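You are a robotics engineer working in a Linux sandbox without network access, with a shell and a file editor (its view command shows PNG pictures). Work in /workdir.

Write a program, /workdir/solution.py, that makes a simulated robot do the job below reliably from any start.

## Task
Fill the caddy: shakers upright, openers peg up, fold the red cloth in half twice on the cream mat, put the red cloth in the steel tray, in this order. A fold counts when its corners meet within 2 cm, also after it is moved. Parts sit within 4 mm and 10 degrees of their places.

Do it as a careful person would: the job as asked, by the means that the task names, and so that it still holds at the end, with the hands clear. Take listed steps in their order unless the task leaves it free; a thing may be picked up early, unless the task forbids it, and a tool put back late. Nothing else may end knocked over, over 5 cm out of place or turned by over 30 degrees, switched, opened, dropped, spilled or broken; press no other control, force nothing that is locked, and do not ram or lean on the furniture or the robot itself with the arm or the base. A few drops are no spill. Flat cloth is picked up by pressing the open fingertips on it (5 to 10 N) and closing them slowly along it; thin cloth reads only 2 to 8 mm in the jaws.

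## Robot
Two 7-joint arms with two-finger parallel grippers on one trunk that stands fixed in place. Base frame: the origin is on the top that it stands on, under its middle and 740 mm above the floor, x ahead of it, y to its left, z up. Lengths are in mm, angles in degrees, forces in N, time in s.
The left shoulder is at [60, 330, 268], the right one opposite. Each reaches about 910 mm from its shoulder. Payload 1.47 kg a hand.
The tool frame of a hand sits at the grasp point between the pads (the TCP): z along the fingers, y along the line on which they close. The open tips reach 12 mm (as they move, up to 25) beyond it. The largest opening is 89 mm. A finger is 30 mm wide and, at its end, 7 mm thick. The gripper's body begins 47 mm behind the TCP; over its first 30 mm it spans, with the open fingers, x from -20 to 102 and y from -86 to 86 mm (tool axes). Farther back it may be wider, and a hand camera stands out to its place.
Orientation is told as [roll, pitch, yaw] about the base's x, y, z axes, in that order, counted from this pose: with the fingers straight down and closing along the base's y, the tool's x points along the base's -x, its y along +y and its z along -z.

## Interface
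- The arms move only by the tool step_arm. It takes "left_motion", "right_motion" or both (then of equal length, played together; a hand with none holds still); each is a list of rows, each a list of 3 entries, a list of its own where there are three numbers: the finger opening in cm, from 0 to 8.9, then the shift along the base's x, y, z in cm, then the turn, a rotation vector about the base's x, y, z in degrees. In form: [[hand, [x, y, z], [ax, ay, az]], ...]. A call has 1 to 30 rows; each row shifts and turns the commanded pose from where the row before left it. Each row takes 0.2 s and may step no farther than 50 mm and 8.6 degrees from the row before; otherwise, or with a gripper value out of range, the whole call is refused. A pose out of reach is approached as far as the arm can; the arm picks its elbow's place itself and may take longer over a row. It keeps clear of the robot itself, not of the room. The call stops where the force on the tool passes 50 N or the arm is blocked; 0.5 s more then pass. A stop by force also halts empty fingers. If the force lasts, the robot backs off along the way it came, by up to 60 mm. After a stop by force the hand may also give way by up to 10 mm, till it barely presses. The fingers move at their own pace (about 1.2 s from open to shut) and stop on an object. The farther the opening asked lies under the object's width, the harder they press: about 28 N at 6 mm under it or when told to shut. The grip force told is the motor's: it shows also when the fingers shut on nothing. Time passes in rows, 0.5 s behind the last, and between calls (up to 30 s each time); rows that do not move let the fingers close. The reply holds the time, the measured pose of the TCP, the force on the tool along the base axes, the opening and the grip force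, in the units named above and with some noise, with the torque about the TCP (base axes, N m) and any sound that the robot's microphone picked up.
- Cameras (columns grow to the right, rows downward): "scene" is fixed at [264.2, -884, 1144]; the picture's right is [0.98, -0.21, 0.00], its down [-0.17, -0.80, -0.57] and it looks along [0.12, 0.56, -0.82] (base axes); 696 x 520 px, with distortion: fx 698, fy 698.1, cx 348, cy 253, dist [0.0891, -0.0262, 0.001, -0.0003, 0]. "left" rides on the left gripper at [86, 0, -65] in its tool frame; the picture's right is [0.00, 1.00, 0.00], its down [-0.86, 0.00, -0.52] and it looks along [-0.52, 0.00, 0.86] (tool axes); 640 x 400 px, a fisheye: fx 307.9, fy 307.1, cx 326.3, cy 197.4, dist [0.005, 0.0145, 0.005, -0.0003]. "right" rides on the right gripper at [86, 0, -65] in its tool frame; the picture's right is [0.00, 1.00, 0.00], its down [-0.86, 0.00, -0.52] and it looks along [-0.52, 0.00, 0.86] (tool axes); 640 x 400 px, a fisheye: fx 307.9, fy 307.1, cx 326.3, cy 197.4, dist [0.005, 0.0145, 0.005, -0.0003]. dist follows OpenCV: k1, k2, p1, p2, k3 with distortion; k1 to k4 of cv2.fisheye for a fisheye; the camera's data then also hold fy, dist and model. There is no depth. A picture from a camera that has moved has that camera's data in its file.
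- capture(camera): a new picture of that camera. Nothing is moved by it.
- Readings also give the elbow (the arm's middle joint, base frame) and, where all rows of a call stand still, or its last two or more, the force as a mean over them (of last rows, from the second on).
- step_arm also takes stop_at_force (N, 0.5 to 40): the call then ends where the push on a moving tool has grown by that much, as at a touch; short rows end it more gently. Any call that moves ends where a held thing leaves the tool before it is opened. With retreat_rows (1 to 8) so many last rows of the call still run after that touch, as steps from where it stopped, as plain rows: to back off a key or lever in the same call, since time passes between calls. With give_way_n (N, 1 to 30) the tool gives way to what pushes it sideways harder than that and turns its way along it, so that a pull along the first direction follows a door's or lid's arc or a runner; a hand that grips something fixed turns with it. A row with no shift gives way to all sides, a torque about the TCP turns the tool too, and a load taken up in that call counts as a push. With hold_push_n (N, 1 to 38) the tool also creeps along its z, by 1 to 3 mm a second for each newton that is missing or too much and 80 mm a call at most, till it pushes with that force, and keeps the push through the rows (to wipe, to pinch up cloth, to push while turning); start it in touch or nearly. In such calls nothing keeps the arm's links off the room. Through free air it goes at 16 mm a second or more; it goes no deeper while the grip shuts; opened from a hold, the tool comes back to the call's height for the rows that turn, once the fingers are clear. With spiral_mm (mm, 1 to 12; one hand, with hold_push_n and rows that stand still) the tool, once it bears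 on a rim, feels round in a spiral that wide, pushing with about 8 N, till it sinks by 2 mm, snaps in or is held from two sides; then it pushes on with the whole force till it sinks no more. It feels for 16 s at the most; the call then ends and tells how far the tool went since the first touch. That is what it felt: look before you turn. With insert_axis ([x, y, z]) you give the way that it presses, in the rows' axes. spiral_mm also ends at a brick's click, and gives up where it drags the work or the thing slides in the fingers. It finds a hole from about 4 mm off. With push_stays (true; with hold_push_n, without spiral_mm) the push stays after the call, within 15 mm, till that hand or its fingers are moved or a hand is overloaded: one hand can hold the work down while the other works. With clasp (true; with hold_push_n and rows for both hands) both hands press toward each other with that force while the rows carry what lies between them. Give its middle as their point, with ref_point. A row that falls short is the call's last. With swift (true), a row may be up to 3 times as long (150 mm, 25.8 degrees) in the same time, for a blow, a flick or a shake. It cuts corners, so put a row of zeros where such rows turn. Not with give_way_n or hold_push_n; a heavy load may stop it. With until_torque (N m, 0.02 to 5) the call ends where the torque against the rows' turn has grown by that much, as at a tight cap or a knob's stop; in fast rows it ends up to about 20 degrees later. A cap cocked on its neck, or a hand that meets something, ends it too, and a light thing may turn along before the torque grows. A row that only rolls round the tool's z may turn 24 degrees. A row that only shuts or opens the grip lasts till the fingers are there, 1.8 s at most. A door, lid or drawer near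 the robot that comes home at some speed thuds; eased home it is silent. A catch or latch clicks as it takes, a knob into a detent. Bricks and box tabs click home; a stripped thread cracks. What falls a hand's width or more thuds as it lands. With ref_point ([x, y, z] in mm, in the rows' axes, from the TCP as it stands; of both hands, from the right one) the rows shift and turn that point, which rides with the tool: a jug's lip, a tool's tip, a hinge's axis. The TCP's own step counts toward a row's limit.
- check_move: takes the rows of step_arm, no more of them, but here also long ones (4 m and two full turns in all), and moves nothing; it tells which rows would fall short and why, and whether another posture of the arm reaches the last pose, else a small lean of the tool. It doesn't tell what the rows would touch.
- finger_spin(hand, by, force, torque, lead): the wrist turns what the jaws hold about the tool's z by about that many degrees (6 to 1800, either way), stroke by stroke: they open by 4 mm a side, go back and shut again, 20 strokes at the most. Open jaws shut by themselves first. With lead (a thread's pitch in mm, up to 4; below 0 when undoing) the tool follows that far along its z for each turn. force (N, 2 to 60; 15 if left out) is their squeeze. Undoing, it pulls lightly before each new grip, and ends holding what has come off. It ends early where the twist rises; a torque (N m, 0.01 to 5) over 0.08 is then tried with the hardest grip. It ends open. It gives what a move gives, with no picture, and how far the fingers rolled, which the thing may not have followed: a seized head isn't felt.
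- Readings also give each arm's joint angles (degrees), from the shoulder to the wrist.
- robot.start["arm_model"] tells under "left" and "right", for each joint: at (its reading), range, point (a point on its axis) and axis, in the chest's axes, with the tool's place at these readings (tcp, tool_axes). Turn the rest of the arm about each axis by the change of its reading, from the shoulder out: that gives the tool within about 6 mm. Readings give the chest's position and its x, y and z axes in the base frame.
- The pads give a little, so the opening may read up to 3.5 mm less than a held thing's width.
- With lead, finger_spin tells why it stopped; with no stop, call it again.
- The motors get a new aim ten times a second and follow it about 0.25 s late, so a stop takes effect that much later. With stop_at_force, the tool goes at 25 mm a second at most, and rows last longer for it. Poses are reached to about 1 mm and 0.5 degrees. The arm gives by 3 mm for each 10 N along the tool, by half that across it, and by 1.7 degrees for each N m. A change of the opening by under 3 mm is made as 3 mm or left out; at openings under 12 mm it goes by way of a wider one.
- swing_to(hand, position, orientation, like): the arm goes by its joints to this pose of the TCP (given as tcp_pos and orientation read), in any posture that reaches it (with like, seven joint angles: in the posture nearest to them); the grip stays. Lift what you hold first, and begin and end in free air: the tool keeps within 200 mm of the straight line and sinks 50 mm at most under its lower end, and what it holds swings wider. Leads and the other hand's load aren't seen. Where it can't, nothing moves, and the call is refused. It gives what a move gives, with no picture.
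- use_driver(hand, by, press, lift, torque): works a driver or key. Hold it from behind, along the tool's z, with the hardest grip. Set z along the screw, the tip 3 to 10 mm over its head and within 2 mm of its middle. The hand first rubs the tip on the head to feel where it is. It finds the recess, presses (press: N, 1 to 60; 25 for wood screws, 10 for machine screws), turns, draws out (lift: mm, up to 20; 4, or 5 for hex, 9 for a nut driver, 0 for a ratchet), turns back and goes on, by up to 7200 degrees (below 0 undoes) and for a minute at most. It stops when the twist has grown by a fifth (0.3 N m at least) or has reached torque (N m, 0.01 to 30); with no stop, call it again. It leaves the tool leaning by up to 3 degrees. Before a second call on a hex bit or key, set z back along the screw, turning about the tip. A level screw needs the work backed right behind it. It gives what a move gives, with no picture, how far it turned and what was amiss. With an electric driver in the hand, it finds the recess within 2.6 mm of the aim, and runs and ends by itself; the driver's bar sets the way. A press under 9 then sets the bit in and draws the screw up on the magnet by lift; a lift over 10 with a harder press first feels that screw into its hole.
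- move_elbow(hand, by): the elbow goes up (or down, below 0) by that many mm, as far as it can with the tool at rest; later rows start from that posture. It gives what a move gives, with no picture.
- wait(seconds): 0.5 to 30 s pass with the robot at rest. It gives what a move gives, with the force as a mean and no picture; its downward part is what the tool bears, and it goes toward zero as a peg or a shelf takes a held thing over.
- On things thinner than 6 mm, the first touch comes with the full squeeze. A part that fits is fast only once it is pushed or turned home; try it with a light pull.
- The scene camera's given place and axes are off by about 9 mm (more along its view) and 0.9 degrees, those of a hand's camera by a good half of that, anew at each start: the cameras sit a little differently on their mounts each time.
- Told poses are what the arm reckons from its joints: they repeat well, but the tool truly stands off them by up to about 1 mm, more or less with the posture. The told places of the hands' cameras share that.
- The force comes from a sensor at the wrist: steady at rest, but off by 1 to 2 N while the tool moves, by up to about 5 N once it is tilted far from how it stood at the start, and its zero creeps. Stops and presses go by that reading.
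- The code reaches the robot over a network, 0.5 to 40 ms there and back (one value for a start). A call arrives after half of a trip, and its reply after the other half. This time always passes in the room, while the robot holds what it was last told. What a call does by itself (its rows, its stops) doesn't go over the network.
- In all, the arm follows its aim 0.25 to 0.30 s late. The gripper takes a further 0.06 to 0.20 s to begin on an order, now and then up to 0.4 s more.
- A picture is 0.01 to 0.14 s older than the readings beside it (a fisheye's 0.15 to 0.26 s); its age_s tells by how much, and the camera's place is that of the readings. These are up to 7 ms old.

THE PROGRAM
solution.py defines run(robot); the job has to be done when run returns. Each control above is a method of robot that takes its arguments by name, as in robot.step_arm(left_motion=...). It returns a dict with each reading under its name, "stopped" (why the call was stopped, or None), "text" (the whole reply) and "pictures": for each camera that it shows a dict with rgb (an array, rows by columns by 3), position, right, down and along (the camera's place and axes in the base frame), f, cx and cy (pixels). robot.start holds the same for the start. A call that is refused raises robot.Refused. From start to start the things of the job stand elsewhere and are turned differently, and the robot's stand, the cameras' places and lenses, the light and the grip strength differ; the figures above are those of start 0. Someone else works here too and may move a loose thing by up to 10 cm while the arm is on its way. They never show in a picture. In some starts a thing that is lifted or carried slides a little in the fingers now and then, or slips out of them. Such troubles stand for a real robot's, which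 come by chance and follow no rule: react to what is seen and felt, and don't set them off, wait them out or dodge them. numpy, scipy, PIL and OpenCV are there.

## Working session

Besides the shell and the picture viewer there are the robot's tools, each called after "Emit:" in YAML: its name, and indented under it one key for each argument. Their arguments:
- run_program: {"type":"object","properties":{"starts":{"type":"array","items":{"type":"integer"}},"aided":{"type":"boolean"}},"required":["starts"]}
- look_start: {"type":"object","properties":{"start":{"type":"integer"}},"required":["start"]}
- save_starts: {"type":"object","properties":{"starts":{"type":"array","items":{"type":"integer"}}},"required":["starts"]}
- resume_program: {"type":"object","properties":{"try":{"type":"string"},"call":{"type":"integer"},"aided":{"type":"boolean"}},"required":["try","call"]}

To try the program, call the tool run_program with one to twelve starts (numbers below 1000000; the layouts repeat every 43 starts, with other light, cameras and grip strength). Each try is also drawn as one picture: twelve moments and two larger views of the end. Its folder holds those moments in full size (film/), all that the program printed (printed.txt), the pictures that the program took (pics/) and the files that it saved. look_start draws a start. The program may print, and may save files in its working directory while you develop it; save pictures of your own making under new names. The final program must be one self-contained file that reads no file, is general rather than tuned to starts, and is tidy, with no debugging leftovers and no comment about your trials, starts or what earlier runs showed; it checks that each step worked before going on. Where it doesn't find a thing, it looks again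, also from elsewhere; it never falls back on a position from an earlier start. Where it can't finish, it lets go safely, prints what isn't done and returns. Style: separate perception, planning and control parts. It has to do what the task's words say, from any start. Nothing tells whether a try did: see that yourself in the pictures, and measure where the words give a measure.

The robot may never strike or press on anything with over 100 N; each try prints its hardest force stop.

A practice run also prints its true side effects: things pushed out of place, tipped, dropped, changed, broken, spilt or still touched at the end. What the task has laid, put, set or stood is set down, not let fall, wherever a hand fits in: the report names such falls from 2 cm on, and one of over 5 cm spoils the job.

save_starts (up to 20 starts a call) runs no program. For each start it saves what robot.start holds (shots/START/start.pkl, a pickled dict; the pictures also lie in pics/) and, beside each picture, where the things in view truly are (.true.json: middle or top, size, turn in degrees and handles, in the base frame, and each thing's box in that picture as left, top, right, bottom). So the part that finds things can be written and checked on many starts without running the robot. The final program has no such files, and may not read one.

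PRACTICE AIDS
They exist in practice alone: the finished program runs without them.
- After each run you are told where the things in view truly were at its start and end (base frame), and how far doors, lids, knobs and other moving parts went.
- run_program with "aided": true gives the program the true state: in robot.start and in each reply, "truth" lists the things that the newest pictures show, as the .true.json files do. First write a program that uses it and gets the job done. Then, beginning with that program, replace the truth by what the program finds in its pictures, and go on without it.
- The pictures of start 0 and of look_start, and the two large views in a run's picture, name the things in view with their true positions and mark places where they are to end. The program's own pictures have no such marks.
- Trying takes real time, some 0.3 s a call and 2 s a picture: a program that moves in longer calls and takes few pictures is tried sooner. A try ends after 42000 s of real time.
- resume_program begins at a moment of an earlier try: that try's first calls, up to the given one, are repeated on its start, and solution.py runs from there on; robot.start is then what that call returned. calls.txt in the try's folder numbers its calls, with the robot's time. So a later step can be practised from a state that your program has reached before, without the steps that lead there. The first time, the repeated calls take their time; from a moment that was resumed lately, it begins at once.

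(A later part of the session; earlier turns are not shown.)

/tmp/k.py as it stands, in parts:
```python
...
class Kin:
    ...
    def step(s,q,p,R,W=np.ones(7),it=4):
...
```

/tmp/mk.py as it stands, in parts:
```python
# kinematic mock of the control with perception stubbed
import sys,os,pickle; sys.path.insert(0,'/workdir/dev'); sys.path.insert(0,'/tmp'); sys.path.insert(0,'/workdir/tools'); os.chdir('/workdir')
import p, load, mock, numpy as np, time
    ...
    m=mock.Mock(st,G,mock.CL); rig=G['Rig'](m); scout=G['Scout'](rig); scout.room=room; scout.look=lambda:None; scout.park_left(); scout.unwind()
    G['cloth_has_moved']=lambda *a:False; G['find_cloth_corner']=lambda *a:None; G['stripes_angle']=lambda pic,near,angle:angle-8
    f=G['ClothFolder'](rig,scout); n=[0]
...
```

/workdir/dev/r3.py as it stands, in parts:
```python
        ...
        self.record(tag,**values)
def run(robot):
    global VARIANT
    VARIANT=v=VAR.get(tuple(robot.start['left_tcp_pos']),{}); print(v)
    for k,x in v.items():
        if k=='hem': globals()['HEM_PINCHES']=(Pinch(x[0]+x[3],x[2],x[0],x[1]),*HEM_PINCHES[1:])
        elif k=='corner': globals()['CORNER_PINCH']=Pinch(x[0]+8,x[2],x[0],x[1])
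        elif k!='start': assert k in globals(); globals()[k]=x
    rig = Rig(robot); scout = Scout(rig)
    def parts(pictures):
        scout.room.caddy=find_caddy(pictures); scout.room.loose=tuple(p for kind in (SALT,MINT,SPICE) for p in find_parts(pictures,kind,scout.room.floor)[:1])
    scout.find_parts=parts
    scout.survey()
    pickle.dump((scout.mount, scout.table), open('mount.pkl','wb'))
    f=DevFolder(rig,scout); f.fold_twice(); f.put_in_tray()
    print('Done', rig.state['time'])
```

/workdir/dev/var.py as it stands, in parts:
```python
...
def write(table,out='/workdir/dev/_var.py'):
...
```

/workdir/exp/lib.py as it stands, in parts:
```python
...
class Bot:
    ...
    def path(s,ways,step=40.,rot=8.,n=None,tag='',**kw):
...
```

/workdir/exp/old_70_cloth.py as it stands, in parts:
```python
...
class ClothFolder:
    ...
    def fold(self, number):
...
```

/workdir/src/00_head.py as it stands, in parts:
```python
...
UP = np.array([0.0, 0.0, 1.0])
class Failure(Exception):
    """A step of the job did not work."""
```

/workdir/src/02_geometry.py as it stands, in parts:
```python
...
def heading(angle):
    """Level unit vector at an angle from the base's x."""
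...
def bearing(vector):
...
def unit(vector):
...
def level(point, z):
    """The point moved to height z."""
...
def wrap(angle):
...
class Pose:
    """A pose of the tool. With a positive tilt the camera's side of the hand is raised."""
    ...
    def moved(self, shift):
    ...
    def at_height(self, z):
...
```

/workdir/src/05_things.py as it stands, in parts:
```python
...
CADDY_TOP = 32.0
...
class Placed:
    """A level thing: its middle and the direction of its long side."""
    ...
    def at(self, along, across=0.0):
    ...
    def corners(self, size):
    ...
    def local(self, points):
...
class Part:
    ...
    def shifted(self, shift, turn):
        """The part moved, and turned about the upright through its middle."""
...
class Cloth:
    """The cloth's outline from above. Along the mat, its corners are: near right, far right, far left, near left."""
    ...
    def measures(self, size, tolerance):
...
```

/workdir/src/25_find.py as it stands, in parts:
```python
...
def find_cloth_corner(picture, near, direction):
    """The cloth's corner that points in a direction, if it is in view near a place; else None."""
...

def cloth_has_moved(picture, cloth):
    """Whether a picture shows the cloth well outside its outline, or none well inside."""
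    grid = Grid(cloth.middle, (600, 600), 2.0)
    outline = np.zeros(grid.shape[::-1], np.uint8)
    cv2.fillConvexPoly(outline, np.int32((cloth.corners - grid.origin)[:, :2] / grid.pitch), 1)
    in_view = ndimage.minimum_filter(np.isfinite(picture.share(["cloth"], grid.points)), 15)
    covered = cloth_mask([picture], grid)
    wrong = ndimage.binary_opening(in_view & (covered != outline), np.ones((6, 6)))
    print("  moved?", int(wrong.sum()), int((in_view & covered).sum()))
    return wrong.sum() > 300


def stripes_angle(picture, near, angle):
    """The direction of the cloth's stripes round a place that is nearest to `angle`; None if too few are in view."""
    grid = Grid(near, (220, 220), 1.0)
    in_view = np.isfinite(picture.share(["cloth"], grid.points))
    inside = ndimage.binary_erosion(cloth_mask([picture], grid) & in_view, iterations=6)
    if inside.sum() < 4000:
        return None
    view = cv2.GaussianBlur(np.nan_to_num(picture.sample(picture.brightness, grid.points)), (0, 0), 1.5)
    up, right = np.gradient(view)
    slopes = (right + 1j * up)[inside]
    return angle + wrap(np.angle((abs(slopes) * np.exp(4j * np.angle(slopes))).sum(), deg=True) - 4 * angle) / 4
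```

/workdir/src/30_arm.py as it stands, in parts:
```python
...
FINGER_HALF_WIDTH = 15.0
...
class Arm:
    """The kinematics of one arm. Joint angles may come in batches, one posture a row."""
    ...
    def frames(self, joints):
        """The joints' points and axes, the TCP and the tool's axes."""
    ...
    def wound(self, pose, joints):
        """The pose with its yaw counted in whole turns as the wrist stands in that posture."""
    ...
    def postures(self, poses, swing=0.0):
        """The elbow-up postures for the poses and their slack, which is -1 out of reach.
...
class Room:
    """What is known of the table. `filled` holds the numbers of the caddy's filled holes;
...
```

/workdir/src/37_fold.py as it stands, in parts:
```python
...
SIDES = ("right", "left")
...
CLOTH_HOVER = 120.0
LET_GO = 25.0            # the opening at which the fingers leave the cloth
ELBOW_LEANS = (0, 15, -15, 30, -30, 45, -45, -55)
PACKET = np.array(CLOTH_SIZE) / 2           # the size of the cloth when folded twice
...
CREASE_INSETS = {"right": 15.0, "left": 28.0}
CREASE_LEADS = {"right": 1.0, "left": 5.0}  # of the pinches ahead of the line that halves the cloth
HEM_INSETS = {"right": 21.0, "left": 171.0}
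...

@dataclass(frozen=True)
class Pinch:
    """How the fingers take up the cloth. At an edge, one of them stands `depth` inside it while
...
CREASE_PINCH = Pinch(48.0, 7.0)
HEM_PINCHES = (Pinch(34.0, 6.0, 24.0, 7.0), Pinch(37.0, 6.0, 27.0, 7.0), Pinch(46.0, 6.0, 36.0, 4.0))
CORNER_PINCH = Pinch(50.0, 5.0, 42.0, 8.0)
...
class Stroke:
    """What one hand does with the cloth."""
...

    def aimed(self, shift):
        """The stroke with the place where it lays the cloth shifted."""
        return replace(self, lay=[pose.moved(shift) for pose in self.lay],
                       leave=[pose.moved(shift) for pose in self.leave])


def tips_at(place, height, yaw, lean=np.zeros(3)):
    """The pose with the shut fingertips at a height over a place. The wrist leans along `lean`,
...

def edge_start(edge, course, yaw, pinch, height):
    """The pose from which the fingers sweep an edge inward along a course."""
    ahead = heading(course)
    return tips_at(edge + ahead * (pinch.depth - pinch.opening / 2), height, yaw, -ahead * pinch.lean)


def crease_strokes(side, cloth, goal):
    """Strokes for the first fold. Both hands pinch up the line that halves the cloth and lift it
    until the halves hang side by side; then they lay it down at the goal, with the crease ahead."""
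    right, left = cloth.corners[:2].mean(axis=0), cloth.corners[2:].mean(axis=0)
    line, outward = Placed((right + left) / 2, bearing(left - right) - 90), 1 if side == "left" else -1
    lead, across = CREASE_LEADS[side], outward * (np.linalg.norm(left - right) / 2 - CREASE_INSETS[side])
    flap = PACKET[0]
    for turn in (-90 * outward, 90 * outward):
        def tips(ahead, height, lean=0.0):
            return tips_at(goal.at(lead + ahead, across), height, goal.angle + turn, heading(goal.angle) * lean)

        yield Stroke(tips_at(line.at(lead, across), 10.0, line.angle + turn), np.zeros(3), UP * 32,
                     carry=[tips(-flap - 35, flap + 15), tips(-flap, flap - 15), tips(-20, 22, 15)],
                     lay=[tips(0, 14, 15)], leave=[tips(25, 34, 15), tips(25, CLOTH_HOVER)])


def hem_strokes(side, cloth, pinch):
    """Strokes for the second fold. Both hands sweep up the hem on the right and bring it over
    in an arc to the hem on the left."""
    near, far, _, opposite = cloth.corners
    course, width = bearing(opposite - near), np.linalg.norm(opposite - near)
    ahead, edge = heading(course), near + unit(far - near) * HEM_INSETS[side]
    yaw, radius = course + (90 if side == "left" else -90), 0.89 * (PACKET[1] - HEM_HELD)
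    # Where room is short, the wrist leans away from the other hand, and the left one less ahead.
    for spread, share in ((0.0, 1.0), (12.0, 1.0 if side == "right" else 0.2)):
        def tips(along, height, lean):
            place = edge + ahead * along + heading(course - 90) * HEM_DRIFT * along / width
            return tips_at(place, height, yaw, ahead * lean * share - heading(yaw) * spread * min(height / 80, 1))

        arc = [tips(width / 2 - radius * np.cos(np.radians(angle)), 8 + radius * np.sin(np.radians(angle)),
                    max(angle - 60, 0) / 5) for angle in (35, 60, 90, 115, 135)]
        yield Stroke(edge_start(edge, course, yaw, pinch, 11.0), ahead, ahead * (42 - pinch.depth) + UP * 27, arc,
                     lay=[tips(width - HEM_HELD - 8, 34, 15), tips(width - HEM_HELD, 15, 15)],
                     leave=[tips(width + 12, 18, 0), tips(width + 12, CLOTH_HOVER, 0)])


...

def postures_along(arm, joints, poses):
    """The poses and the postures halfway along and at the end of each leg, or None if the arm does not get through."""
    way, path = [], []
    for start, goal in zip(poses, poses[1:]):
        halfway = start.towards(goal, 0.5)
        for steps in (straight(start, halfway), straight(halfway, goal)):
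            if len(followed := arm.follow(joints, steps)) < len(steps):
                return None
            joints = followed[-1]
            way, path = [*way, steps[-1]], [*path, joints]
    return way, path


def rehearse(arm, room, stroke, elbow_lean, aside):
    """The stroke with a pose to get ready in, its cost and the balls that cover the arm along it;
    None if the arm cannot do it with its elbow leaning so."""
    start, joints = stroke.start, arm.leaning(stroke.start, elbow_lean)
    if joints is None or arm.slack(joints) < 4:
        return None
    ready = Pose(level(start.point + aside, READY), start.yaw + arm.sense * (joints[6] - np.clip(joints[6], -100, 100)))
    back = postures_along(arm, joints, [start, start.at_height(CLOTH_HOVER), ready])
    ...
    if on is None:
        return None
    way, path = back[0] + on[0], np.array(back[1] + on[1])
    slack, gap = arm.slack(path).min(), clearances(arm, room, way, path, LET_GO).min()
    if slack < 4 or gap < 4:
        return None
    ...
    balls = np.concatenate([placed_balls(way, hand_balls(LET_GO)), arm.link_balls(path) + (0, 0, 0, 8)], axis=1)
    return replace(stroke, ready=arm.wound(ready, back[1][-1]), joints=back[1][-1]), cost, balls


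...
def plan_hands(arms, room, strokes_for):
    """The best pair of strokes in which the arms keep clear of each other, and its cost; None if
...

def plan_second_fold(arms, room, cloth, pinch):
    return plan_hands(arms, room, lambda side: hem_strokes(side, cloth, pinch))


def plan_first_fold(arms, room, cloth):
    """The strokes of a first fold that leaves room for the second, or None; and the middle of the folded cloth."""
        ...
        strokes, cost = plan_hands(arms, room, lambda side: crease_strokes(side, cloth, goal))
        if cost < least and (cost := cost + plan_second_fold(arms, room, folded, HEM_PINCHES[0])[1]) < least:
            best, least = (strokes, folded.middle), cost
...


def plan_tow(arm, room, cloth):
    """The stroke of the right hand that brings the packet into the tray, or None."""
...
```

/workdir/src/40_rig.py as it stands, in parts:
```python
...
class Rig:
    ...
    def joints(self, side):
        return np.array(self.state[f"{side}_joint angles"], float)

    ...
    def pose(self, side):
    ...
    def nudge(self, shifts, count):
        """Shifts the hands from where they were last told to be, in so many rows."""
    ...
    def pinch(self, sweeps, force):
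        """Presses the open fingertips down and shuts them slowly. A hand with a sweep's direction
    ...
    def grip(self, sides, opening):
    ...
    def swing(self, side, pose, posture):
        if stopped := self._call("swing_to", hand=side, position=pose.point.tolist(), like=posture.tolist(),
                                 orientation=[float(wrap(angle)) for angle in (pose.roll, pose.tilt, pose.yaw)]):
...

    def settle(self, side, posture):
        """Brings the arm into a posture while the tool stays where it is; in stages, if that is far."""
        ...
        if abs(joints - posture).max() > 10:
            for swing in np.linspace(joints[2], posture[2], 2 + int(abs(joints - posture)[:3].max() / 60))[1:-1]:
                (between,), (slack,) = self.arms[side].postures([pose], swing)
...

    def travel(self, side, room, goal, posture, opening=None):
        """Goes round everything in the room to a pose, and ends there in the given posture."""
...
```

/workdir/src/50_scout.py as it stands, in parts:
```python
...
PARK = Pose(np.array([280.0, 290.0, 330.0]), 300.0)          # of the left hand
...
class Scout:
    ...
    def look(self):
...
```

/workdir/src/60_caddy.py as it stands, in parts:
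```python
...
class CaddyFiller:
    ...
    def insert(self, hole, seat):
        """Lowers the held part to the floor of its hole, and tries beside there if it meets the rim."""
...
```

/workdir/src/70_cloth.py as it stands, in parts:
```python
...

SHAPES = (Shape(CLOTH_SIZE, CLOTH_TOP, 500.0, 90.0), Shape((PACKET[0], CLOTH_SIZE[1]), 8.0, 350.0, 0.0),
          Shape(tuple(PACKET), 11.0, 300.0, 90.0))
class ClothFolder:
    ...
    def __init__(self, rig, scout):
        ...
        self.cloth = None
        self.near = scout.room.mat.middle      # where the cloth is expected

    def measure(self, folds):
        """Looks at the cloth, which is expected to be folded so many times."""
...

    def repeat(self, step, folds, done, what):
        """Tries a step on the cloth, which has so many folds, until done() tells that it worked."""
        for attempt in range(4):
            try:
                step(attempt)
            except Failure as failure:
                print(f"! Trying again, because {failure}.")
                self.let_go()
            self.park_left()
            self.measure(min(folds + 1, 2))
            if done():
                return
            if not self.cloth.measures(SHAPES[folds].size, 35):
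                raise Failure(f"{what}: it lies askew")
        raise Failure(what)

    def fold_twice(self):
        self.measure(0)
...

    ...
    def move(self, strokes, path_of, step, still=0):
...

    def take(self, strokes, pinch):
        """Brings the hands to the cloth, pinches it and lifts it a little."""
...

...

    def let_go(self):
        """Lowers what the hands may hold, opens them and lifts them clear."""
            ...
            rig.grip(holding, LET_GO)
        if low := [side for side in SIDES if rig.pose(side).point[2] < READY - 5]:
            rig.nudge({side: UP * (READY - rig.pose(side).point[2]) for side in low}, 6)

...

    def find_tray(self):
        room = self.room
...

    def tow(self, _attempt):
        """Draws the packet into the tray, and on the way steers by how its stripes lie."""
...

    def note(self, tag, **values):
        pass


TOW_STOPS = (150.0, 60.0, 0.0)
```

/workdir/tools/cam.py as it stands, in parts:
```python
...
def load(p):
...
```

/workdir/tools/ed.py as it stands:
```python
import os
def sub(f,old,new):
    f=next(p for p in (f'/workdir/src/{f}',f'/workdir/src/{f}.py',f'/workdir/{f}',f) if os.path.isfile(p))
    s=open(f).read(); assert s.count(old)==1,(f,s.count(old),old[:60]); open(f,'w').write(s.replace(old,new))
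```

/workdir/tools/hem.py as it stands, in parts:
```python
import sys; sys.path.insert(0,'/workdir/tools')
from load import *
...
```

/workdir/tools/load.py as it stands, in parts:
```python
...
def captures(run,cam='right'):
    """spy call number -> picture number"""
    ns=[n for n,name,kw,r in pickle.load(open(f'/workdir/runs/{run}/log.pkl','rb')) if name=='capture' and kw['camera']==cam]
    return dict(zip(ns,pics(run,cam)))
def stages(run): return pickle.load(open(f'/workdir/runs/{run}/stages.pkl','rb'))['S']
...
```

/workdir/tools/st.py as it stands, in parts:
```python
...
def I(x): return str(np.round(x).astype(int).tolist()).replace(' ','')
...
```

```bash
cd /workdir; cat > /tmp/a.py <<'E'
import sys; sys.path.insert(0,'/workdir/tools')
from load import *
import glob
def dev(arm,a,b):
    J=a+np.linspace(0,1,21)[:,None]*(b-a); P,A,T,R=arm.frames(J)
    ang=max(np.linalg.norm(Rotation.from_matrix(r@R[0].T).as_rotvec(degrees=True)) for r in R)
    return np.linalg.norm(T-T[0],axis=1).max().round(),(T[:,2]-T[0,2]).min().round(),round(ang)
out=[]
for r in sorted(glob.glob('runs/022_*')+glob.glob('runs/019_*')):
    st=r.split('start')[1]; start=pickle.load(open(f'shots/{int(st)%43}/start.pkl','rb')); arms={h:Arm(start,h) for h in('left','right')}
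    try: L=pickle.load(open(r+'/log.pkl','rb'))
    except Exception: continue
    last=None
    for n,name,kw,res in L:
        if name=='swing_to' and last:
            h=kw['hand']; a=np.array(last[h+'_joint angles']); b=np.array(kw['like'])
            if abs(a-b)[:3].max()>45 and n>3: out.append((dev(arms[h],a,b),r[5:],n,h[0],a.round().astype(int).tolist(),b.round().astype(int).tolist(),bool(res['stopped'])))
        if name!='capture': last=res
for o in sorted(out,reverse=True)[:14]: print(str(o).replace(' ','').replace('np.float64',''))
arm=arms['right']; a=np.array([-49, 27, 103, 126, -12, 53, -60.]); pose=Pose(np.array([333.3, 47.5, 221.9]),-59.9,19)
for sw in (103,51,0):
    (b,),(s,)=arm.postures([pose],sw); print(sw,b.round(),s,dev(arm,a,b))
E
python3 /tmp/a.py
```

```text
(((196.0),(-192.0),53),'022_start14',83,'l',[-132,57,159,139,-17,95,155],[10,-51,0,140,0,91,130],False)
(((195.0),(-190.0),56),'022_start23',56,'l',[-119,62,154,138,-23,99,164],[10,-51,0,140,0,91,130],False)
(((194.0),(-189.0),55),'022_start23',84,'l',[-119,61,154,138,-23,99,164],[10,-51,0,140,0,91,130],False)
(((194.0),(-190.0),56),'022_start1',95,'l',[-118,62,153,138,-24,100,165],[10,-51,0,140,0,91,130],False)
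(((194.0),(-190.0),55),'022_start1',80,'l',[-122,60,155,139,-22,98,162],[10,-51,0,140,0,91,130],False)
(((194.0),(-190.0),54),'022_start2',65,'l',[-124,59,156,139,-20,97,160],[10,-51,0,140,0,91,130],False)
(((194.0),(-190.0),54),'022_start0',84,'l',[-126,58,157,139,-20,97,159],[10,-51,0,140,0,91,130],False)
(((193.0),(-188.0),55),'022_start0',54,'l',[-117,62,153,138,-24,100,165],[10,-51,0,140,0,91,130],False)
(((193.0),(-189.0),55),'022_start14',52,'l',[-120,60,154,138,-23,99,163],[10,-51,0,140,0,91,130],False)
(((193.0),(-189.0),55),'022_start13',72,'l',[-119,61,153,138,-23,99,164],[10,-51,0,140,0,91,130],True)
(((193.0),(-189.0),55),'022_start1',65,'l',[-117,62,153,138,-24,100,165],[10,-51,0,140,0,91,130],False)
(((192.0),(-188.0),55),'022_start1',50,'l',[-117,61,153,138,-24,100,165],[10,-51,0,140,0,91,130],False)
(((118.0),(-107.0),19),'022_start23',51,'l',[32,-1,-3,126,0,54,62],[-55,41,97,123,-44,70,95],False)
(((101.0),(-62.0),31),'019_start109',99,'r',[100,68,-111,139,29,83,87],[69,-32,-56,137,-41,94,159],False)
103 [-50.  24. 103. 126.  -7.  52. -63.] 55.13584584624029 (np.float64(2.0), np.float64(-0.0), 1)
51 [ -6.  -6.  51. 125.  28.  57. -90.] 56.32566547516093 (np.float64(57.0), np.float64(-55.0), 9)
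0 [ 47.  -4.   0. 125.  22.  55. -86.] 55.862440051339874 (np.float64(99.0), np.float64(-96.0), 14)
```

```bash
cd /workdir; cat /tmp/p.py; cp /tmp/p.py /tmp/mk.py /tmp/q.py tools/ 2>/dev/null; sed -n 1,16p src/35_plan.py; tail -32 src/60_caddy.py
```

```text
import sys,time; sys.path.insert(0,'tools')
from load import *
import load
def setup(st):
    start=pickle.load(open(f'shots/{st}/start.pkl','rb')); T={}
    for f in glob.glob(f'shots/{st}/**/*.true.json',recursive=True)+glob.glob(f'shots/{st+43}/**/*.true.json',recursive=True):
        t=json.load(open(f)); T.update({x['name']:x for x in (t if isinstance(t,list) else t['things'])})
    mat=Placed(level(T['cream mat']['top'],0),T['cream mat']['yaw']+90); mat=replace(mat,angle=wrap(2*mat.angle)/2)
    T.setdefault('steel tray',dict(centre=mat.at(205,-295),yaw=mat.angle)); T.setdefault('stall caddy',dict(centre=mat.at(-80,-365),yaw=mat.angle))
    tray=Placed(level(T['steel tray']['centre'],0),mat.angle+wrap(2*(T['steel tray']['yaw']-mat.angle))/2)
    cn=[n for n in T if 'caddy' in n][0]; c=T[cn]
    caddy=Placed(level(c.get('centre',c.get('top')),CADDY_TOP),c['yaw'])
    room=Room(mat=mat,tray=tray,wall=Placed(mat.at(365),mat.angle),caddy=caddy,filled=frozenset(range(5)))
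    o=np.array(T['red cloth']['own_corners'],float)[[1,2,3,0]]*(1,1,0)
    return start,room,Cloth(o),c
if __name__=='__main__':
  for st in map(int,sys.argv[1:]):
    start,room,cloth,c=setup(st); arms={s:Arm(start,s) for s in SIDES}; t=time.time()
    r=plan_first_fold(arms,room,cloth); t1=time.time()-t
    if r is None: print(st,'NONE'); continue
    strokes,folded=r; l2=list(PLANLOG); al=room.mat.local(folded.corners[1])[0]
    plan_hands(arms,room,lambda side:crease_strokes(side,cloth,Placed(room.mat.at(al,10),room.mat.angle))); l1=list(PLANLOG)
    s2=plan_second_fold(arms,room,folded,HEM_PINCHES[0])
    k=folded.corners; packet=Cloth(np.array([(k[0]+k[3])/2,(k[1]+k[2])/2,k[2],k[3]])); tw=plan_tow(arms['right'],room,packet)
    f=lambda s:' '.join(f"{int(wrap(x.start.yaw-room.mat.angle))}:{x.joints[[1,2,6]].round().astype(int).tolist()}" for x in s.values())
    print(st,room.mat.middle[:2].round(),round(room.mat.angle),'end',round(al),f'{t1:.1f}s',[float(x) for x in l1],f(strokes),'|',[float(x) for x in l2],f(s2),'|',tw and tw.joints[[1,2,6]].round().astype(int).tolist(), room.mat.local(room.caddy.corners(CADDY_SIZE)).max(0).round())


# ---------------------------------------------------------------- planning: ways, looks and parts

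HOVER = 165.0            # height of the TCP from which a part is measured and approached
ENTRY = 12.0             # height of a carried part's foot over the caddy before it goes in
SWINGS = (0.0, 25.0, -25.0)
WIDE_SWINGS = (*SWINGS, 55.0, -55.0)


def ranked(arm, room, poses, opening, costs, least_gap=1.0, swing=0.0):
    """The usable poses as (cost, pose, joints), with tight places and strained postures last."""
    joints, slack = arm.postures(poses, swing)
    gaps = clearances(arm, room, poses, joints, opening)
    strain = np.maximum(25 - slack, 0) / 8 + np.maximum(20 - abs(joints[:, 5]), 0) / 5 + abs(swing) / 25
    costs = np.array(costs) + strain + abs(joints[:, 4]) / 60 + abs(joints[:, 6]) / 200 + np.maximum(16 - gaps, 0) / 3
            print("! rim", hole, along, across, (rig.pose("right").point - seat.point).round(1))
            rig.move({"right": [rig.pose("right").moved(UP * 6)]})
        raise Failure(f"the {self.load.kind.name} does not go into its hole")

    def sinks(self, seat):
        """Lowers the held part until it meets something; tells whether that is the floor of its hole."""
        heights = [*np.arange(DEPTH + 8, DEPTH - 5, -1.7), *np.arange(DEPTH - 8, 3, -4.0), *np.arange(3, -6, -2.0)]
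        now = self.rig.pose("right").point[2] - seat.point[2]
        self.rig.feel("right", [seat.moved(UP * height) for height in heights if height < now], 4.0)
        if not self.holds():
            raise Failure(f"the {self.load.kind.name} slipped out of the fingers")
        return self.rig.pose("right").point[2] < seat.point[2] + DEPTH / 2

    def set_down(self, seat):
        self.carry(plan_lowering, seat)
        self.rig.feel("right", [seat.moved(UP * 10), seat.moved(-UP * 3)], 4.0, step=3.0)

    def put_back(self, grip):
        """Sets the held part down where it was, or else right under the hand."""
        try:
            self.set_down(grip)
        except Failure:
            self.rig.feel("right", [self.rig.pose("right").at_height(20.0)], 4.0)

    def release(self):
        """Lets go and draws the fingers back and up."""
        width, self.load = 2 * self.load.kind.radius, None
        pose = self.rig.pose("right").moved(UP * 1.0)
        self.rig.move({"right": [pose]})
        self.rig.grip(RIGHT, max(width, self.rig.width("right")) + 9)
        self.rig.move({"right": [pose.moved(-pose.axes[:, 2] * 25)]}, step=25.0)
        self.rig.rise("right", HOVER)
```

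```bash
cd /workdir; cat > /tmp/a.py <<'E'
import sys; sys.path.insert(0,'/workdir/tools')
from load import *
from st import runs,I,loc
for st in (2,4,7,14):
    run=f'022_start{st}'; S=stages(run); L=pickle.load(open(f'runs/{run}/log.pkl','rb'))
    i0=max(i for i,s in enumerate(S) if s['tag']=='lift'); mat=Placed(**S[i0]['mat']); tray=Placed(**S[i0]['tray'])
    print(st,'tray',I(mat.local(tray.middle)),round(tray.angle-mat.angle))
    for s in S[i0-1:]:
        if 'c' not in s: continue
        tip=s['tips'][0]; o=s['c'][[0,3]].mean(0); d=tip-o
        print('  ',s['tag'],'tip',I(tip),'yaw',round(s['poses'][0]['yaw']-mat.angle+80)%360-360,'open',I(o),I(s['z'][[0,3]]),'len',round(np.linalg.norm(d)),'head',round(bearing(d)),'pred',s.get('packet') and round(s['packet']['angle']-mat.angle),'stripes',s.get('stripes') and round(s['stripes']-bearing(PACKET)-mat.angle))
E
python3 /tmp/a.py
```

```text
2 tray [215,-304] 1
   pre tip [116,19] yaw -52 open [-42,159] [7,5] len 211 head -41 pred None stripes None
   lift tip [97,35] yaw -51 open [-42,160] [7,5] len 187 head -42 pred None stripes None
   tow tip [165,-273] yaw -66 open [84,-112] [7,5] len 180 head -63 pred -66 stripes -65
   tow tip [204,-354] yaw -65 open [137,-197] [36,25] len 171 head -67 pred -65 stripes -71
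   tow tip [192,-420] yaw -79 open [164,-241] [7,5] len 181 head -81 pred -80 stripes -82
   laid tip [291,-361] yaw -34 open [141,-261] [7,5] len 180 head -34 pred None stripes None
   m2 tip [166,-295] yaw -175 open [141,-261] [7,5] len 42 head -54 pred None stripes None
4 tray [199,-285] -1
   pre tip [119,26] yaw -51 open [-42,170] [6,5] len 216 head -42 pred None stripes None
   lift tip [100,42] yaw -51 open [-42,172] [6,5] len 193 head -42 pred None stripes None
   tow tip [151,-252] yaw -67 open [87,-69] [6,5] len 194 head -71 pred -68 stripes -70
   tow tip [181,-336] yaw -68 open [156,-157] [41,36] len 181 head -82 pred -70 stripes -79
   tow tip [163,-400] yaw -85 open [199,-210] [7,5] len 193 head -101 pred -87 stripes -98
   laid tip [272,-343] yaw -37 open [155,-194] [7,5] len 190 head -52 pred None stripes None
   m2 tip [69,-362] yaw -130 open [154,-194] [7,5] len 188 head -117 pred None stripes None
7 tray [206,-291] -2
   pre tip [122,27] yaw -52 open [-40,173] [7,5] len 217 head -42 pred None stripes None
   lift tip [103,43] yaw -52 open [-43,173] [7,5] len 196 head -42 pred None stripes None
   tow tip [159,-257] yaw -66 open [119,-60] [7,5] len 201 head -79 pred -68 stripes -77
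   tow tip [178,-345] yaw -76 open [193,-154] [40,36] len 191 head -95 pred -77 stripes -90
   tow tip [186,-406] yaw -85 open [221,-207] [7,5] len 202 head -100 pred -88 stripes -97
   laid tip [279,-352] yaw -38 open [173,-188] [7,5] len 195 head -57 pred None stripes None
   m2 tip [170,-281] yaw -175 open [173,-188] [7,5] len 93 head -92 pred None stripes None
14 tray [208,-305] 0
   pre tip [116,15] yaw -52 open [-41,162] [7,5] len 215 head -43 pred None stripes None
   lift tip [98,32] yaw -53 open [-43,165] [7,5] len 194 head -43 pred None stripes None
   tow tip [158,-272] yaw -67 open [54,-113] [7,5] len 190 head -57 pred -67 stripes -51
   tow tip [217,-341] yaw -51 open [79,-214] [21,10] len 187 head -43 pred -51 stripes -40
   tow tip [295,-336] yaw -25 open [122,-267] [7,5] len 186 head -22 pred -25 stripes -20
   laid tip [282,-363] yaw -36 open [127,-258] [7,5] len 187 head -34 pred None stripes None
   m2 tip [133,-354] yaw -100 open [127,-258] [7,5] len 96 head -87 pred None stripes None
```

View /workdir/runs/022_start7/film.png

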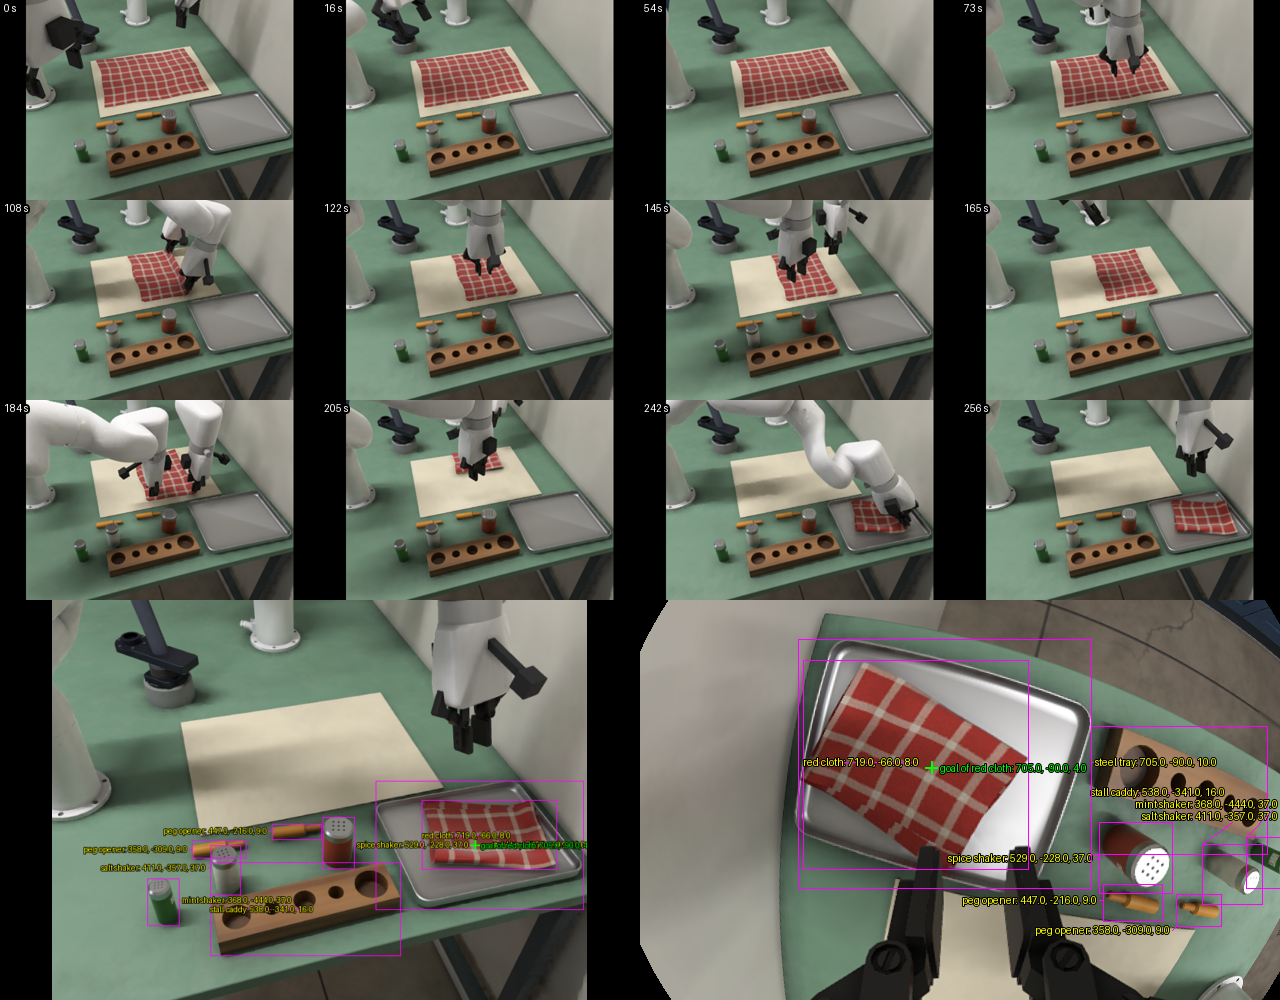

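```bash
cd /workdir; cp src/37_fold.py exp/old2_37_fold.py; cp src/70_cloth.py exp/old2_70_cloth.py; cat > /tmp/e.py <<'E'
import sys; sys.path.insert(0,'/workdir/tools')
from ed import sub
import re
def between(f,a,b,new):
    p=f'/workdir/src/{f}.py'; s=open(p).read(); i=s.index(a); j=s.index(b,i) if b else len(s); open(p,'w').write(s[:i]+new+s[j:])
between('37_fold','CREASE_LEADS','@dataclass','''CREASE_LEADS = {"right": -1.5, "left": 5.0}  # of the pinches ahead of the line that halves the cloth
HEM_INSETS = {"right": 21.0, "left": 171.0}
HEM_SPREADS = {"right": 0.0, "left": 0.0}
HEM_HELD = 30.0          # how much of the hem the fingers take in
HEM_LEAN = 15.0
HEM_BRUSH = 18.0
CORNER_HELD = 35.0
TOW_HEIGHT = 35.0
TRAIL = 140.0            # how far behind the fingers the towed packet pivots
# In the tray's axes: the way of the fingers, and their place when the packet lies in the middle.
TOW_WAY = ((-65.0, 20.0), (-50.0, -95.0))
BERTH = (71.0, -55.0)


''')
sub('37_fold','HEM_PINCHES = (Pinch(34.0, 6.0, 24.0, 7.0), Pinch(37.0, 6.0, 27.0, 7.0), Pinch(46.0, 6.0, 36.0, 4.0))','HEM_PINCH = Pinch(46.0, 6.0, 36.0, 4.0)')
between('37_fold','def edge_start','def crease_strokes','''def edge_start(edge, course, yaw, pinch, height, lean=np.zeros(3)):
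    """The pose from which the fingers sweep an edge inward along a course."""
    ahead = heading(course)
    return tips_at(edge + ahead * (pinch.depth - pinch.opening / 2), height, yaw, lean - ahead * pinch.lean)


''')
between('37_fold','def hem_strokes','def postures_along','''def hem_strokes(side, cloth):
    """Strokes for the second fold. Both hands sweep up the hem on the right and bring it over
    in an arc to the hem on the left."""
    near, far, _, opposite = cloth.corners
    course, width = bearing(opposite - near), np.linalg.norm(opposite - near)
    ahead, edge = heading(course), near + unit(far - near) * HEM_INSETS[side]
    yaw, radius = course + (90 if side == "left" else -90), 0.89 * (PACKET[1] - HEM_HELD)
    low = FINGER_HALF_WIDTH * np.sin(np.radians(HEM_SPREADS[side]))
    # Where room is short, the wrist leans away from the other hand, and the left one less ahead.
    for spread, share in ((0.0, 1.0), (12.0, 1.0 if side == "right" else 0.2)):
        def tips(along, height, lean):
            aside = HEM_SPREADS[side] + spread * min(height / 80, 1)
            return tips_at(edge + ahead * along, height + low, yaw, ahead * lean * share - heading(yaw) * aside)

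        arc = [tips(width / 2 - radius * np.cos(np.radians(angle)), 8 + radius * np.sin(np.radians(angle)),
                    max(angle - 60, 0) / 75 * HEM_LEAN) for angle in (35, 60, 90, 115, 135)]
        yield Stroke(edge_start(edge, course, yaw, HEM_PINCH, 11.0 + low, -heading(yaw) * HEM_SPREADS[side]),
                     ahead, ahead * 6 + UP * 27, arc,
                     lay=[tips(width - HEM_HELD - 8, 34, HEM_LEAN), tips(width - HEM_HELD, 15, HEM_LEAN)],
                     leave=[tips(width + 12, HEM_BRUSH, 0), tips(width + 12, CLOTH_HOVER, 0)])


def packet_of(cloth):
    """The pivot of the twice folded cloth, with the course from there to its closed corner."""
    diagonal = Placed(cloth.corners[1], bearing(cloth.corners[1] - cloth.corners[3]))
    return replace(diagonal, middle=diagonal.at(-CORNER_HELD - TRAIL))


def trailing(packet, place):
    """The packet after a short pull of the fingers to a place."""
    course = packet.angle + wrap(bearing(place - packet.middle) - packet.angle)
    return Placed(level(place, 0) - heading(course) * TRAIL, course)


def entering(packet, tray):
    """The stages of the packet while it is drawn over the tray's rim."""
    stages = [packet]
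    for goal in TOW_WAY:
        start = stages[-1].at(TRAIL)
        if (count := int((tray.local(start)[1] - goal[1]) / 30)) > 0:
            for place in np.linspace(start, tray.at(*goal), count + 1)[1:]:
                stages.append(trailing(stages[-1], place))
    return stages


def berthing(packet, tray):
    """The stages of the packet while it is swung about its pivot, to lie as square in the tray as it can."""
    along, across = tray.local(packet.middle)
    along = np.clip(along + (across - BERTH[1]) * PACKET[0] / PACKET[1], BERTH[0] - 20, BERTH[0] + 18)
    end = trailing(packet, tray.at(along, BERTH[1]))
    return [Placed(*stage) for stage in zip(np.linspace(packet.middle, end.middle, 5), np.linspace(packet.angle, end.angle, 5))]


def towing(arm, packet, height=None, beyond=0.0):
    """The pose that holds the packet by its closed corner. Far out, the wrist leans back, for more
    reach and to keep the camera off the wall."""
    place = packet.at(TRAIL + beyond)
    back = level(arm.shoulder - place, 0)
    lean = np.interp(np.linalg.norm(back), (500, 600, 700, 800), (0, 16, 22, 38))
    return tips_at(place, height or TOW_HEIGHT, packet.angle - 80, unit(back) * lean)


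def berthed(stroke, arm, packet, tray):
    """The stroke with an end that lays the packet into the tray."""
    stages = berthing(packet, tray)
    return replace(stroke, lay=[*(towing(arm, stage, 35.0) for stage in stages), towing(arm, stages[-1], 26.0, 3.0)],
                   leave=[towing(arm, stages[-1], 50.0, 9.0), towing(arm, stages[-1], CLOTH_HOVER, -30.0)])


def tow_stroke(arm, cloth, tray):
    """The stroke that draws the packet into the tray by its closed corner, where no layer can stay behind."""
    stages = entering(packet_of(cloth), tray)
    start = edge_start(cloth.corners[1], stages[0].angle + 180, stages[0].angle - 90, CORNER_PINCH, 19.0)
    stroke = Stroke(start, -heading(stages[0].angle), UP * 20, [towing(arm, stage) for stage in stages], [], [])
    return berthed(stroke, arm, stages[-1], tray)


''')
sub('37_fold','''    way, path = back[0] + on[0], np.array(back[1] + on[1])
''','''    way, path = back[0][::-1] + on[0], np.array(back[1][::-1] + on[1])
    if abs(path[0, 2]) > 90:     # the same postures with the shoulder's joints the other way round, as the arm arrives
        path[:, :3] = path[:, :3] * (1, -1, 1) + np.copysign(180, path[0, 2]) * np.array([1, 0, -1])
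''')
sub('37_fold','ready=arm.wound(ready, back[1][-1]), joints=back[1][-1])','ready=arm.wound(ready, path[0]), joints=path[0])')
sub('37_fold','''def plan_second_fold(arms, room, cloth, pinch):
    return plan_hands(arms, room, lambda side: hem_strokes(side, cloth, pinch))''','''def plan_second_fold(arms, room, cloth):
    return plan_hands(arms, room, lambda side: hem_strokes(side, cloth))''')
sub('37_fold','folded, HEM_PINCHES[0])','folded)')
sub('37_fold','''    def aimed(self, shift):''','''    def shifted(self, shift):
        """The stroke with the place where it takes the cloth shifted."""
        return replace(self, start=self.start.moved(shift))

    def aimed(self, shift):''')
sub('37_fold','''    def shifted(self, shift):
        """The stroke with the place where it takes the cloth shifted."""
        return replace(self, start=self.start.moved(shift))

''','')
between('25_find','def cloth_has_moved','def stripes_angle','''def cloth_shift(picture, cloth, corners):
    """How far these corners of the cloth lie from where they were; None if the picture shows none of them near there."""
    course = bearing(cloth.corners[1] - cloth.corners[0])
    seen = {k: find_cloth_corner(picture, cloth.corners[k], course - 135 + 90 * k) for k in corners}
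    shifts = [corner - cloth.corners[k] for k, corner in seen.items() if corner is not None]
    return np.mean(shifts, axis=0) if shifts else None


''')
sub('40_rig','int(abs(joints - posture)[:3].max() / 60)','int(abs(joints - posture)[:3].max() / 40)')
sub('70_cloth','CLOTH_TOP, 500.0','CLOTH_TOP, 410.0')
between('70_cloth','    def repeat','    def fold_twice','''    def repeat(self, step, folds, done, what):
        """Tries a step on the cloth, which has so many folds, until done() tells that it worked."""
        for _ in range(4):
            try:
                step()
            except Failure as failure:
                print(f"! Trying again, because {failure}.")
                self.let_go()
            self.withdraw()
            self.measure(min(folds + 1, 2))
            if done():
                return
            if not self.cloth.measures(SHAPES[folds].size, 35):
                raise Failure(f"{what}: it lies askew")
        raise Failure(what)

''')
between('70_cloth','    def take','    def let_go','''    def take(self, strokes, pinch, corners):
        """Brings the hands to the cloth, finds some of its corners again, pinches it and lifts it a little."""
        rig = self.rig
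        if strokes is None:
            raise Failure("the hands cannot get at the cloth")
        for side, stroke in strokes.items():
            rig.travel(side, self.room, stroke.ready, stroke.joints, pinch.opening + 10)
        self.strokes = strokes
        self.move(strokes, lambda stroke: [stroke.start.at_height(CLOTH_HOVER), stroke.start.moved(UP * 40)], 45.0, still=1)
        shift = cloth_shift(self.scout.look(), self.cloth, corners)
        print("  shift", None if shift is None else shift.round(1))
        if shift is None or np.linalg.norm(shift) > 14:
            raise Failure("the cloth has moved")
        rig.move({side: [stroke.start.moved(shift)] for side, stroke in strokes.items()}, pinch.opening, step=14.0)
        self.note("pre")
        rig.pinch({side: stroke.sweep for side, stroke in strokes.items()}, pinch.force)
        rig.nudge({side: stroke.lift for side, stroke in strokes.items()}, 3)
        self.note("lift")
        if min(rig.width(side) for side in strokes) < 1.0:
            raise Failure("the fingers did not catch the cloth")

    def lay(self, strokes):
        """Lays the cloth down, lets it go and lifts the hands."""
        self.move(strokes, lambda stroke: stroke.lay, 20.0)
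        self.note("laid")
        self.rig.grip(strokes, LET_GO)
        self.move(strokes, lambda stroke: stroke.leave[:1], 14.0)
        self.move(strokes, lambda stroke: stroke.leave[1:], 35.0)

''')
between('70_cloth','        if low :=','    def find_tray','''        if low := [side for side in SIDES if rig.pose(side).point[2] < CLOTH_HOVER]:
            rig.nudge({side: UP * (CLOTH_HOVER + 25 - rig.pose(side).point[2]) for side in low}, 5)

    def withdraw(self):
        """Takes the hands back to where they got ready, with their elbows upright, and parks the left one."""
        rig, strokes, self.strokes = self.rig, self.strokes, {}
        if any(abs(stroke.joints[2]) > 10 or side == "left" for side, stroke in strokes.items()):
            self.move(strokes, lambda stroke: [stroke.start.at_height(CLOTH_HOVER + 25), stroke.ready], 49.0)
            for side, stroke in strokes.items():
                rig.settle(side, rig.arms[side].postures([stroke.ready])[0][0])
        if np.linalg.norm(rig.pose("left").point - PARK.point) > 20:
            (posture,), _ = rig.arms["left"].postures([PARK])
            rig.travel("left", self.room, rig.arms["left"].wound(PARK, posture), posture)

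    def first_fold(self):
        strokes, middle = plan_first_fold(self.rig.arms, self.room, self.cloth)
        self.take(strokes, CREASE_PINCH, (0, 1))
        self.near = middle
        self.move(strokes, lambda stroke: stroke.carry, 28.0)
        self.lay(strokes)

    def second_fold(self):
        strokes, _ = plan_second_fold(self.rig.arms, self.room, self.cloth)
        self.take(strokes, HEM_PINCH, (0,))
        self.move(strokes, lambda stroke: stroke.carry, 28.0, still=1)
        shift = cloth_shift(self.scout.look(), self.cloth, (3,))
        self.note("top", shift=shift)
        self.near = (self.cloth.middle + self.cloth.corners[2:].mean(axis=0)) / 2
        self.lay({side: stroke.aimed(0.0 if shift is None else shift) for side, stroke in strokes.items()})

''')
between('70_cloth','    def tow(','    def note','''    def tow(self):
        """Draws the packet over the tray's rim, sees by its stripes how it then lies and swings it into place."""
        arm, tray = self.rig.arms["right"], self.room.tray
        stroke = plan_tow(arm, self.room, self.cloth)
        self.take(stroke and {"right": stroke}, CORNER_PINCH, (1,))
        self.near = tray.middle
        self.rig.move({"right": stroke.carry}, step=40.0, still=1)
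        packet = entering(packet_of(self.cloth), tray)[-1]
        stripes = stripes_angle(self.scout.look(), level(packet.at(TRAIL / 2), 15.0), packet.angle + bearing(PACKET))
        self.note("tow", packet=packet, stripes=stripes)
        if stripes is not None:
            held = Placed(packet.at(TRAIL), stripes - bearing(PACKET))
            packet = replace(held, middle=held.at(-TRAIL))
        self.lay({"right": berthed(stroke, arm, packet, tray)})

''')
sub('70_cloth','''

TOW_STOPS = (150.0, 60.0, 0.0)
''','')
sub('70_cloth','''        self.near = scout''','''        self.strokes = {}                      # of the hands that are at the cloth
        self.near = scout''')
sub('dev/r3.py',"globals()['HEM_PINCHES']=(Pinch(x[0]+x[3],x[2],x[0],x[1]),*HEM_PINCHES[1:])","globals()['HEM_PINCH']=Pinch(x[0]+x[3],x[2],x[0],x[1])")
sub('dev/r3.py',"        elif k!='start'","""        elif k=='ir': HEM_INSETS['right']=x
        elif k=='sp': HEM_SPREADS.update(right=x[0],left=x[1])
        elif k=='single': globals()['plan_second_fold']=single_fold
        elif k!='start'""")
sub('dev/r3.py',"def run(robot):","""def single_fold(arms,room,cloth):
    found=[f for st in list(hem_strokes('right',cloth))[:1] for lean in ELBOW_LEANS if (f:=rehearse(arms['right'],room,st,lean,np.zeros(3)))]
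    if not found: return None,np.inf
    f=min(found,key=lambda f:f[1]); return {'right':f[0]},f[1]
def run(robot):""")
E
python3 /tmp/e.py; cat > tools/p.py <<'E'
import sys,time; sys.path.insert(0,'/workdir/tools')
from load import *
import load
def setup(st):
    start=pickle.load(open(f'shots/{st}/start.pkl','rb')); T={}
    for f in glob.glob(f'shots/{st}/**/*.true.json',recursive=True)+glob.glob(f'shots/{st+43}/**/*.true.json',recursive=True):
        t=json.load(open(f)); T.update({x['name']:x for x in (t if isinstance(t,list) else t['things'])})
    mat=Placed(level(T['cream mat']['top'],0),T['cream mat']['yaw']+90); mat=replace(mat,angle=wrap(2*mat.angle)/2)
    T.setdefault('steel tray',dict(centre=mat.at(205,-295),yaw=mat.angle)); T.setdefault('stall caddy',dict(centre=mat.at(-80,-365),yaw=mat.angle))
    tray=Placed(level(T['steel tray']['centre'],0),mat.angle+wrap(2*(T['steel tray']['yaw']-mat.angle))/2)
    cn=[n for n in T if 'caddy' in n][0]; c=T[cn]
    caddy=Placed(level(c.get('centre',c.get('top')),CADDY_TOP),c['yaw'])
    room=Room(mat=mat,tray=tray,wall=Placed(mat.at(365),mat.angle),caddy=caddy,filled=frozenset(range(5)))
    o=np.array(T['red cloth']['own_corners'],float)[[1,2,3,0]]*(1,1,0)
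    return start,room,Cloth(o),c
def check(st):
    start,room,cloth,c=setup(st); arms={s:Arm(start,s) for s in SIDES}; t=time.time()
    strokes,mid=plan_first_fold(arms,room,cloth); t1=time.time()-t
    if strokes is None: print(st,'NONE'); return
    folded=Cloth(Placed(mid,room.mat.angle).corners((PACKET[0],283))); s2,cost=plan_second_fold(arms,room,folded)
    k=folded.corners; packet=Cloth(np.array([(k[0]+k[3])/2,(k[1]+k[2])/2,k[2],k[3]])); tw=plan_tow(arms['right'],room,packet)
    J=lambda x:str(x.joints[[1,2,6]].round().astype(int).tolist()).replace(' ','')
    f=lambda s:' '.join(J(x) for x in s.values())
    print(st,room.mat.middle[:2].round(),round(room.mat.angle),'end',round(room.mat.local(k[1])[0]),f'{t1:.1f}s',f(strokes),'|',round(cost,1),f(s2),'|',tw and J(tw))
if __name__=='__main__':
  for st in sys.argv[1:]:
    if '=' in st: exec(st,load.G); print(st)
    else: check(int(st))
E
python3 tools/p.py 0 2 5 14 22 4 9 13 & python3 tools/p.py "HEM_INSETS['right']=70;HEM_SPREADS.update(right=10,left=12)" 0 2 5 14 22 4 9 13 > /tmp/o2; wait; cat /tmp/o2
```

```text
0 [429.  30.] 0 end 120 3.9s [-12,-5,94] [-12,-5,93] | 1.5 [-17,1,-100] [49,72,65] | [29,-3,-16]
2 [429. -20.] 0 end 120 4.9s [-10,-5,93] [-5,-3,93] | 1.5 [-21,4,-101] [55,71,67] | [23,-3,-20]
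5 [379. -20.] 0 end 120 4.7s [-22,-7,94] [-15,-5,94] | 1.5 [-32,7,-104] [49,73,72] | [16,-2,-17]
14 [379.  30.] 0 end 120 3.9s [-18,-6,94] [-21,-7,94] | 1.5 [-26,4,-102] [45,77,70] | [22,-3,-13]
22 [429. -70.] 0 end 120 4.2s [-16,-5,93] [-6,-3,94] | 1.5 [-35,-45,-103] [51,52,62] | [18,-2,-24]
4 [353. -29.] 45 end 180 14.7s [0,-4,67] [-34,1,8] | 3.1 [28,89,-121] [15,0,78] | [25,-2,-52]
9 [282. -29.] 45 end 180 15.7s [-16,-5,73] [-42,2,20] | 5.5 [-23,-63,-119] [4,0,82] | [17,-2,-46]
13 NONE
HEM_INSETS['right']=70;HEM_SPREADS.update(right=10,left=12)
0 [429.  30.] 0 end 120 4.3s [-12,-5,94] [-12,-5,93] | 1.5 [-9,-1,-115] [50,72,65] | [29,-3,-16]
2 [429. -20.] 0 end 90 8.2s [-10,-5,93] [-5,-3,93] | 1.0 [-18,1,-115] [38,50,61] | [19,-3,-18]
5 [379. -20.] 0 end 120 4.3s [-22,-7,94] [-15,-5,94] | 1.0 [-22,0,-117] [35,49,61] | [16,-2,-17]
14 [379.  30.] 0 end 120 4.4s [-18,-6,94] [-21,-7,94] | 1.5 [-18,-1,-119] [43,74,68] | [22,-3,-13]
22 [429. -70.] 0 end 60 18.2s [-16,-5,93] [-6,-3,94] | 0.5 [-28,4,-114] [34,24,57] | [9,-2,-20]
4 [353. -29.] 45 end 120 3.8s [0,-4,67] [-34,1,8] | 2.5 [-30,-85,-124] [13,-4,83] | [14,-1,-51]
9 [282. -29.] 45 end 120 3.9s [-16,-5,73] [-42,2,20] | 2.8 [-28,-62,-123] [4,33,91] | [6,-1,-45]
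13 [282.  42.] 45 end 180 13.5s [-3,-4,78] [-73,34,116] | 2.7 [18,76,-126] [-3,-2,75] | [28,-2,-42]
```

```bash
cd /workdir; sed -i "s/G\['cloth_has_moved'\]=lambda \*a:False; G\['find_cloth_corner'\]=lambda \*a:None;/G['cloth_shift']=lambda *a:np.zeros(3);/; s#sys.path.insert(0,'/tmp'); ##; s/for st in map(int,sys.argv\[1:\]):/for st in sys.argv[1:]:\n    if '=' in st: exec(st,G); continue\n    st=int(st)/" tools/mk.py; (python3 tools/mk.py 0 "HEM_INSETS['right']=70;HEM_SPREADS.update(right=10,left=12)" 9 13 2>&1 | tail -8) & python3 tools/p.py "HEM_INSETS['right']=45;HEM_SPREADS.update(right=0,left=10)" 2 "HEM_INSETS['right']=45;HEM_SPREADS.update(right=5,left=5)" 3 "HEM_INSETS['right']=60;HEM_SPREADS.update(right=8,left=8)" 4 "HEM_INSETS['right']=60;HEM_SPREADS.update(right=4,left=14)" 5 "HEM_INSETS['right']=80;HEM_SPREADS.update(right=12,left=14)" 14 > /tmp/o2; wait; cat /tmp/o2
```

```text
0 ok 98 9
9 ok 106 9
13 ok 99 18
HEM_INSETS['right']=45;HEM_SPREADS.update(right=0,left=10)
2 [429. -20.] 0 end 120 4.5s [-10,-5,93] [-5,-3,93] | 1.2 [-17,2,-101] [44,51,60] | [23,-3,-20]
HEM_INSETS['right']=45;HEM_SPREADS.update(right=5,left=5)
3 [429.  30.] 0 end 120 4.2s [-9,-4,93] [-12,-5,93] | 1.7 [-13,-1,-106] [49,72,65] | [29,-3,-16]
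HEM_INSETS['right']=60;HEM_SPREADS.update(right=8,left=8)
4 [353. -29.] 45 end 90 8.3s [0,-4,67] [-34,1,8] | 3.5 [-32,-74,-123] [14,28,93] | [8,-1,-51]
HEM_INSETS['right']=60;HEM_SPREADS.update(right=4,left=14)
5 [379. -20.] 0 end 120 4.5s [-22,-7,94] [-15,-5,94] | 1.0 [-24,4,-106] [35,49,61] | [16,-2,-17]
HEM_INSETS['right']=80;HEM_SPREADS.update(right=12,left=14)
14 [379.  30.] 0 end 120 3.7s [-18,-6,94] [-21,-7,94] | 1.0 [-16,-1,-125] [19,-3,40] | [22,-3,-13]
```

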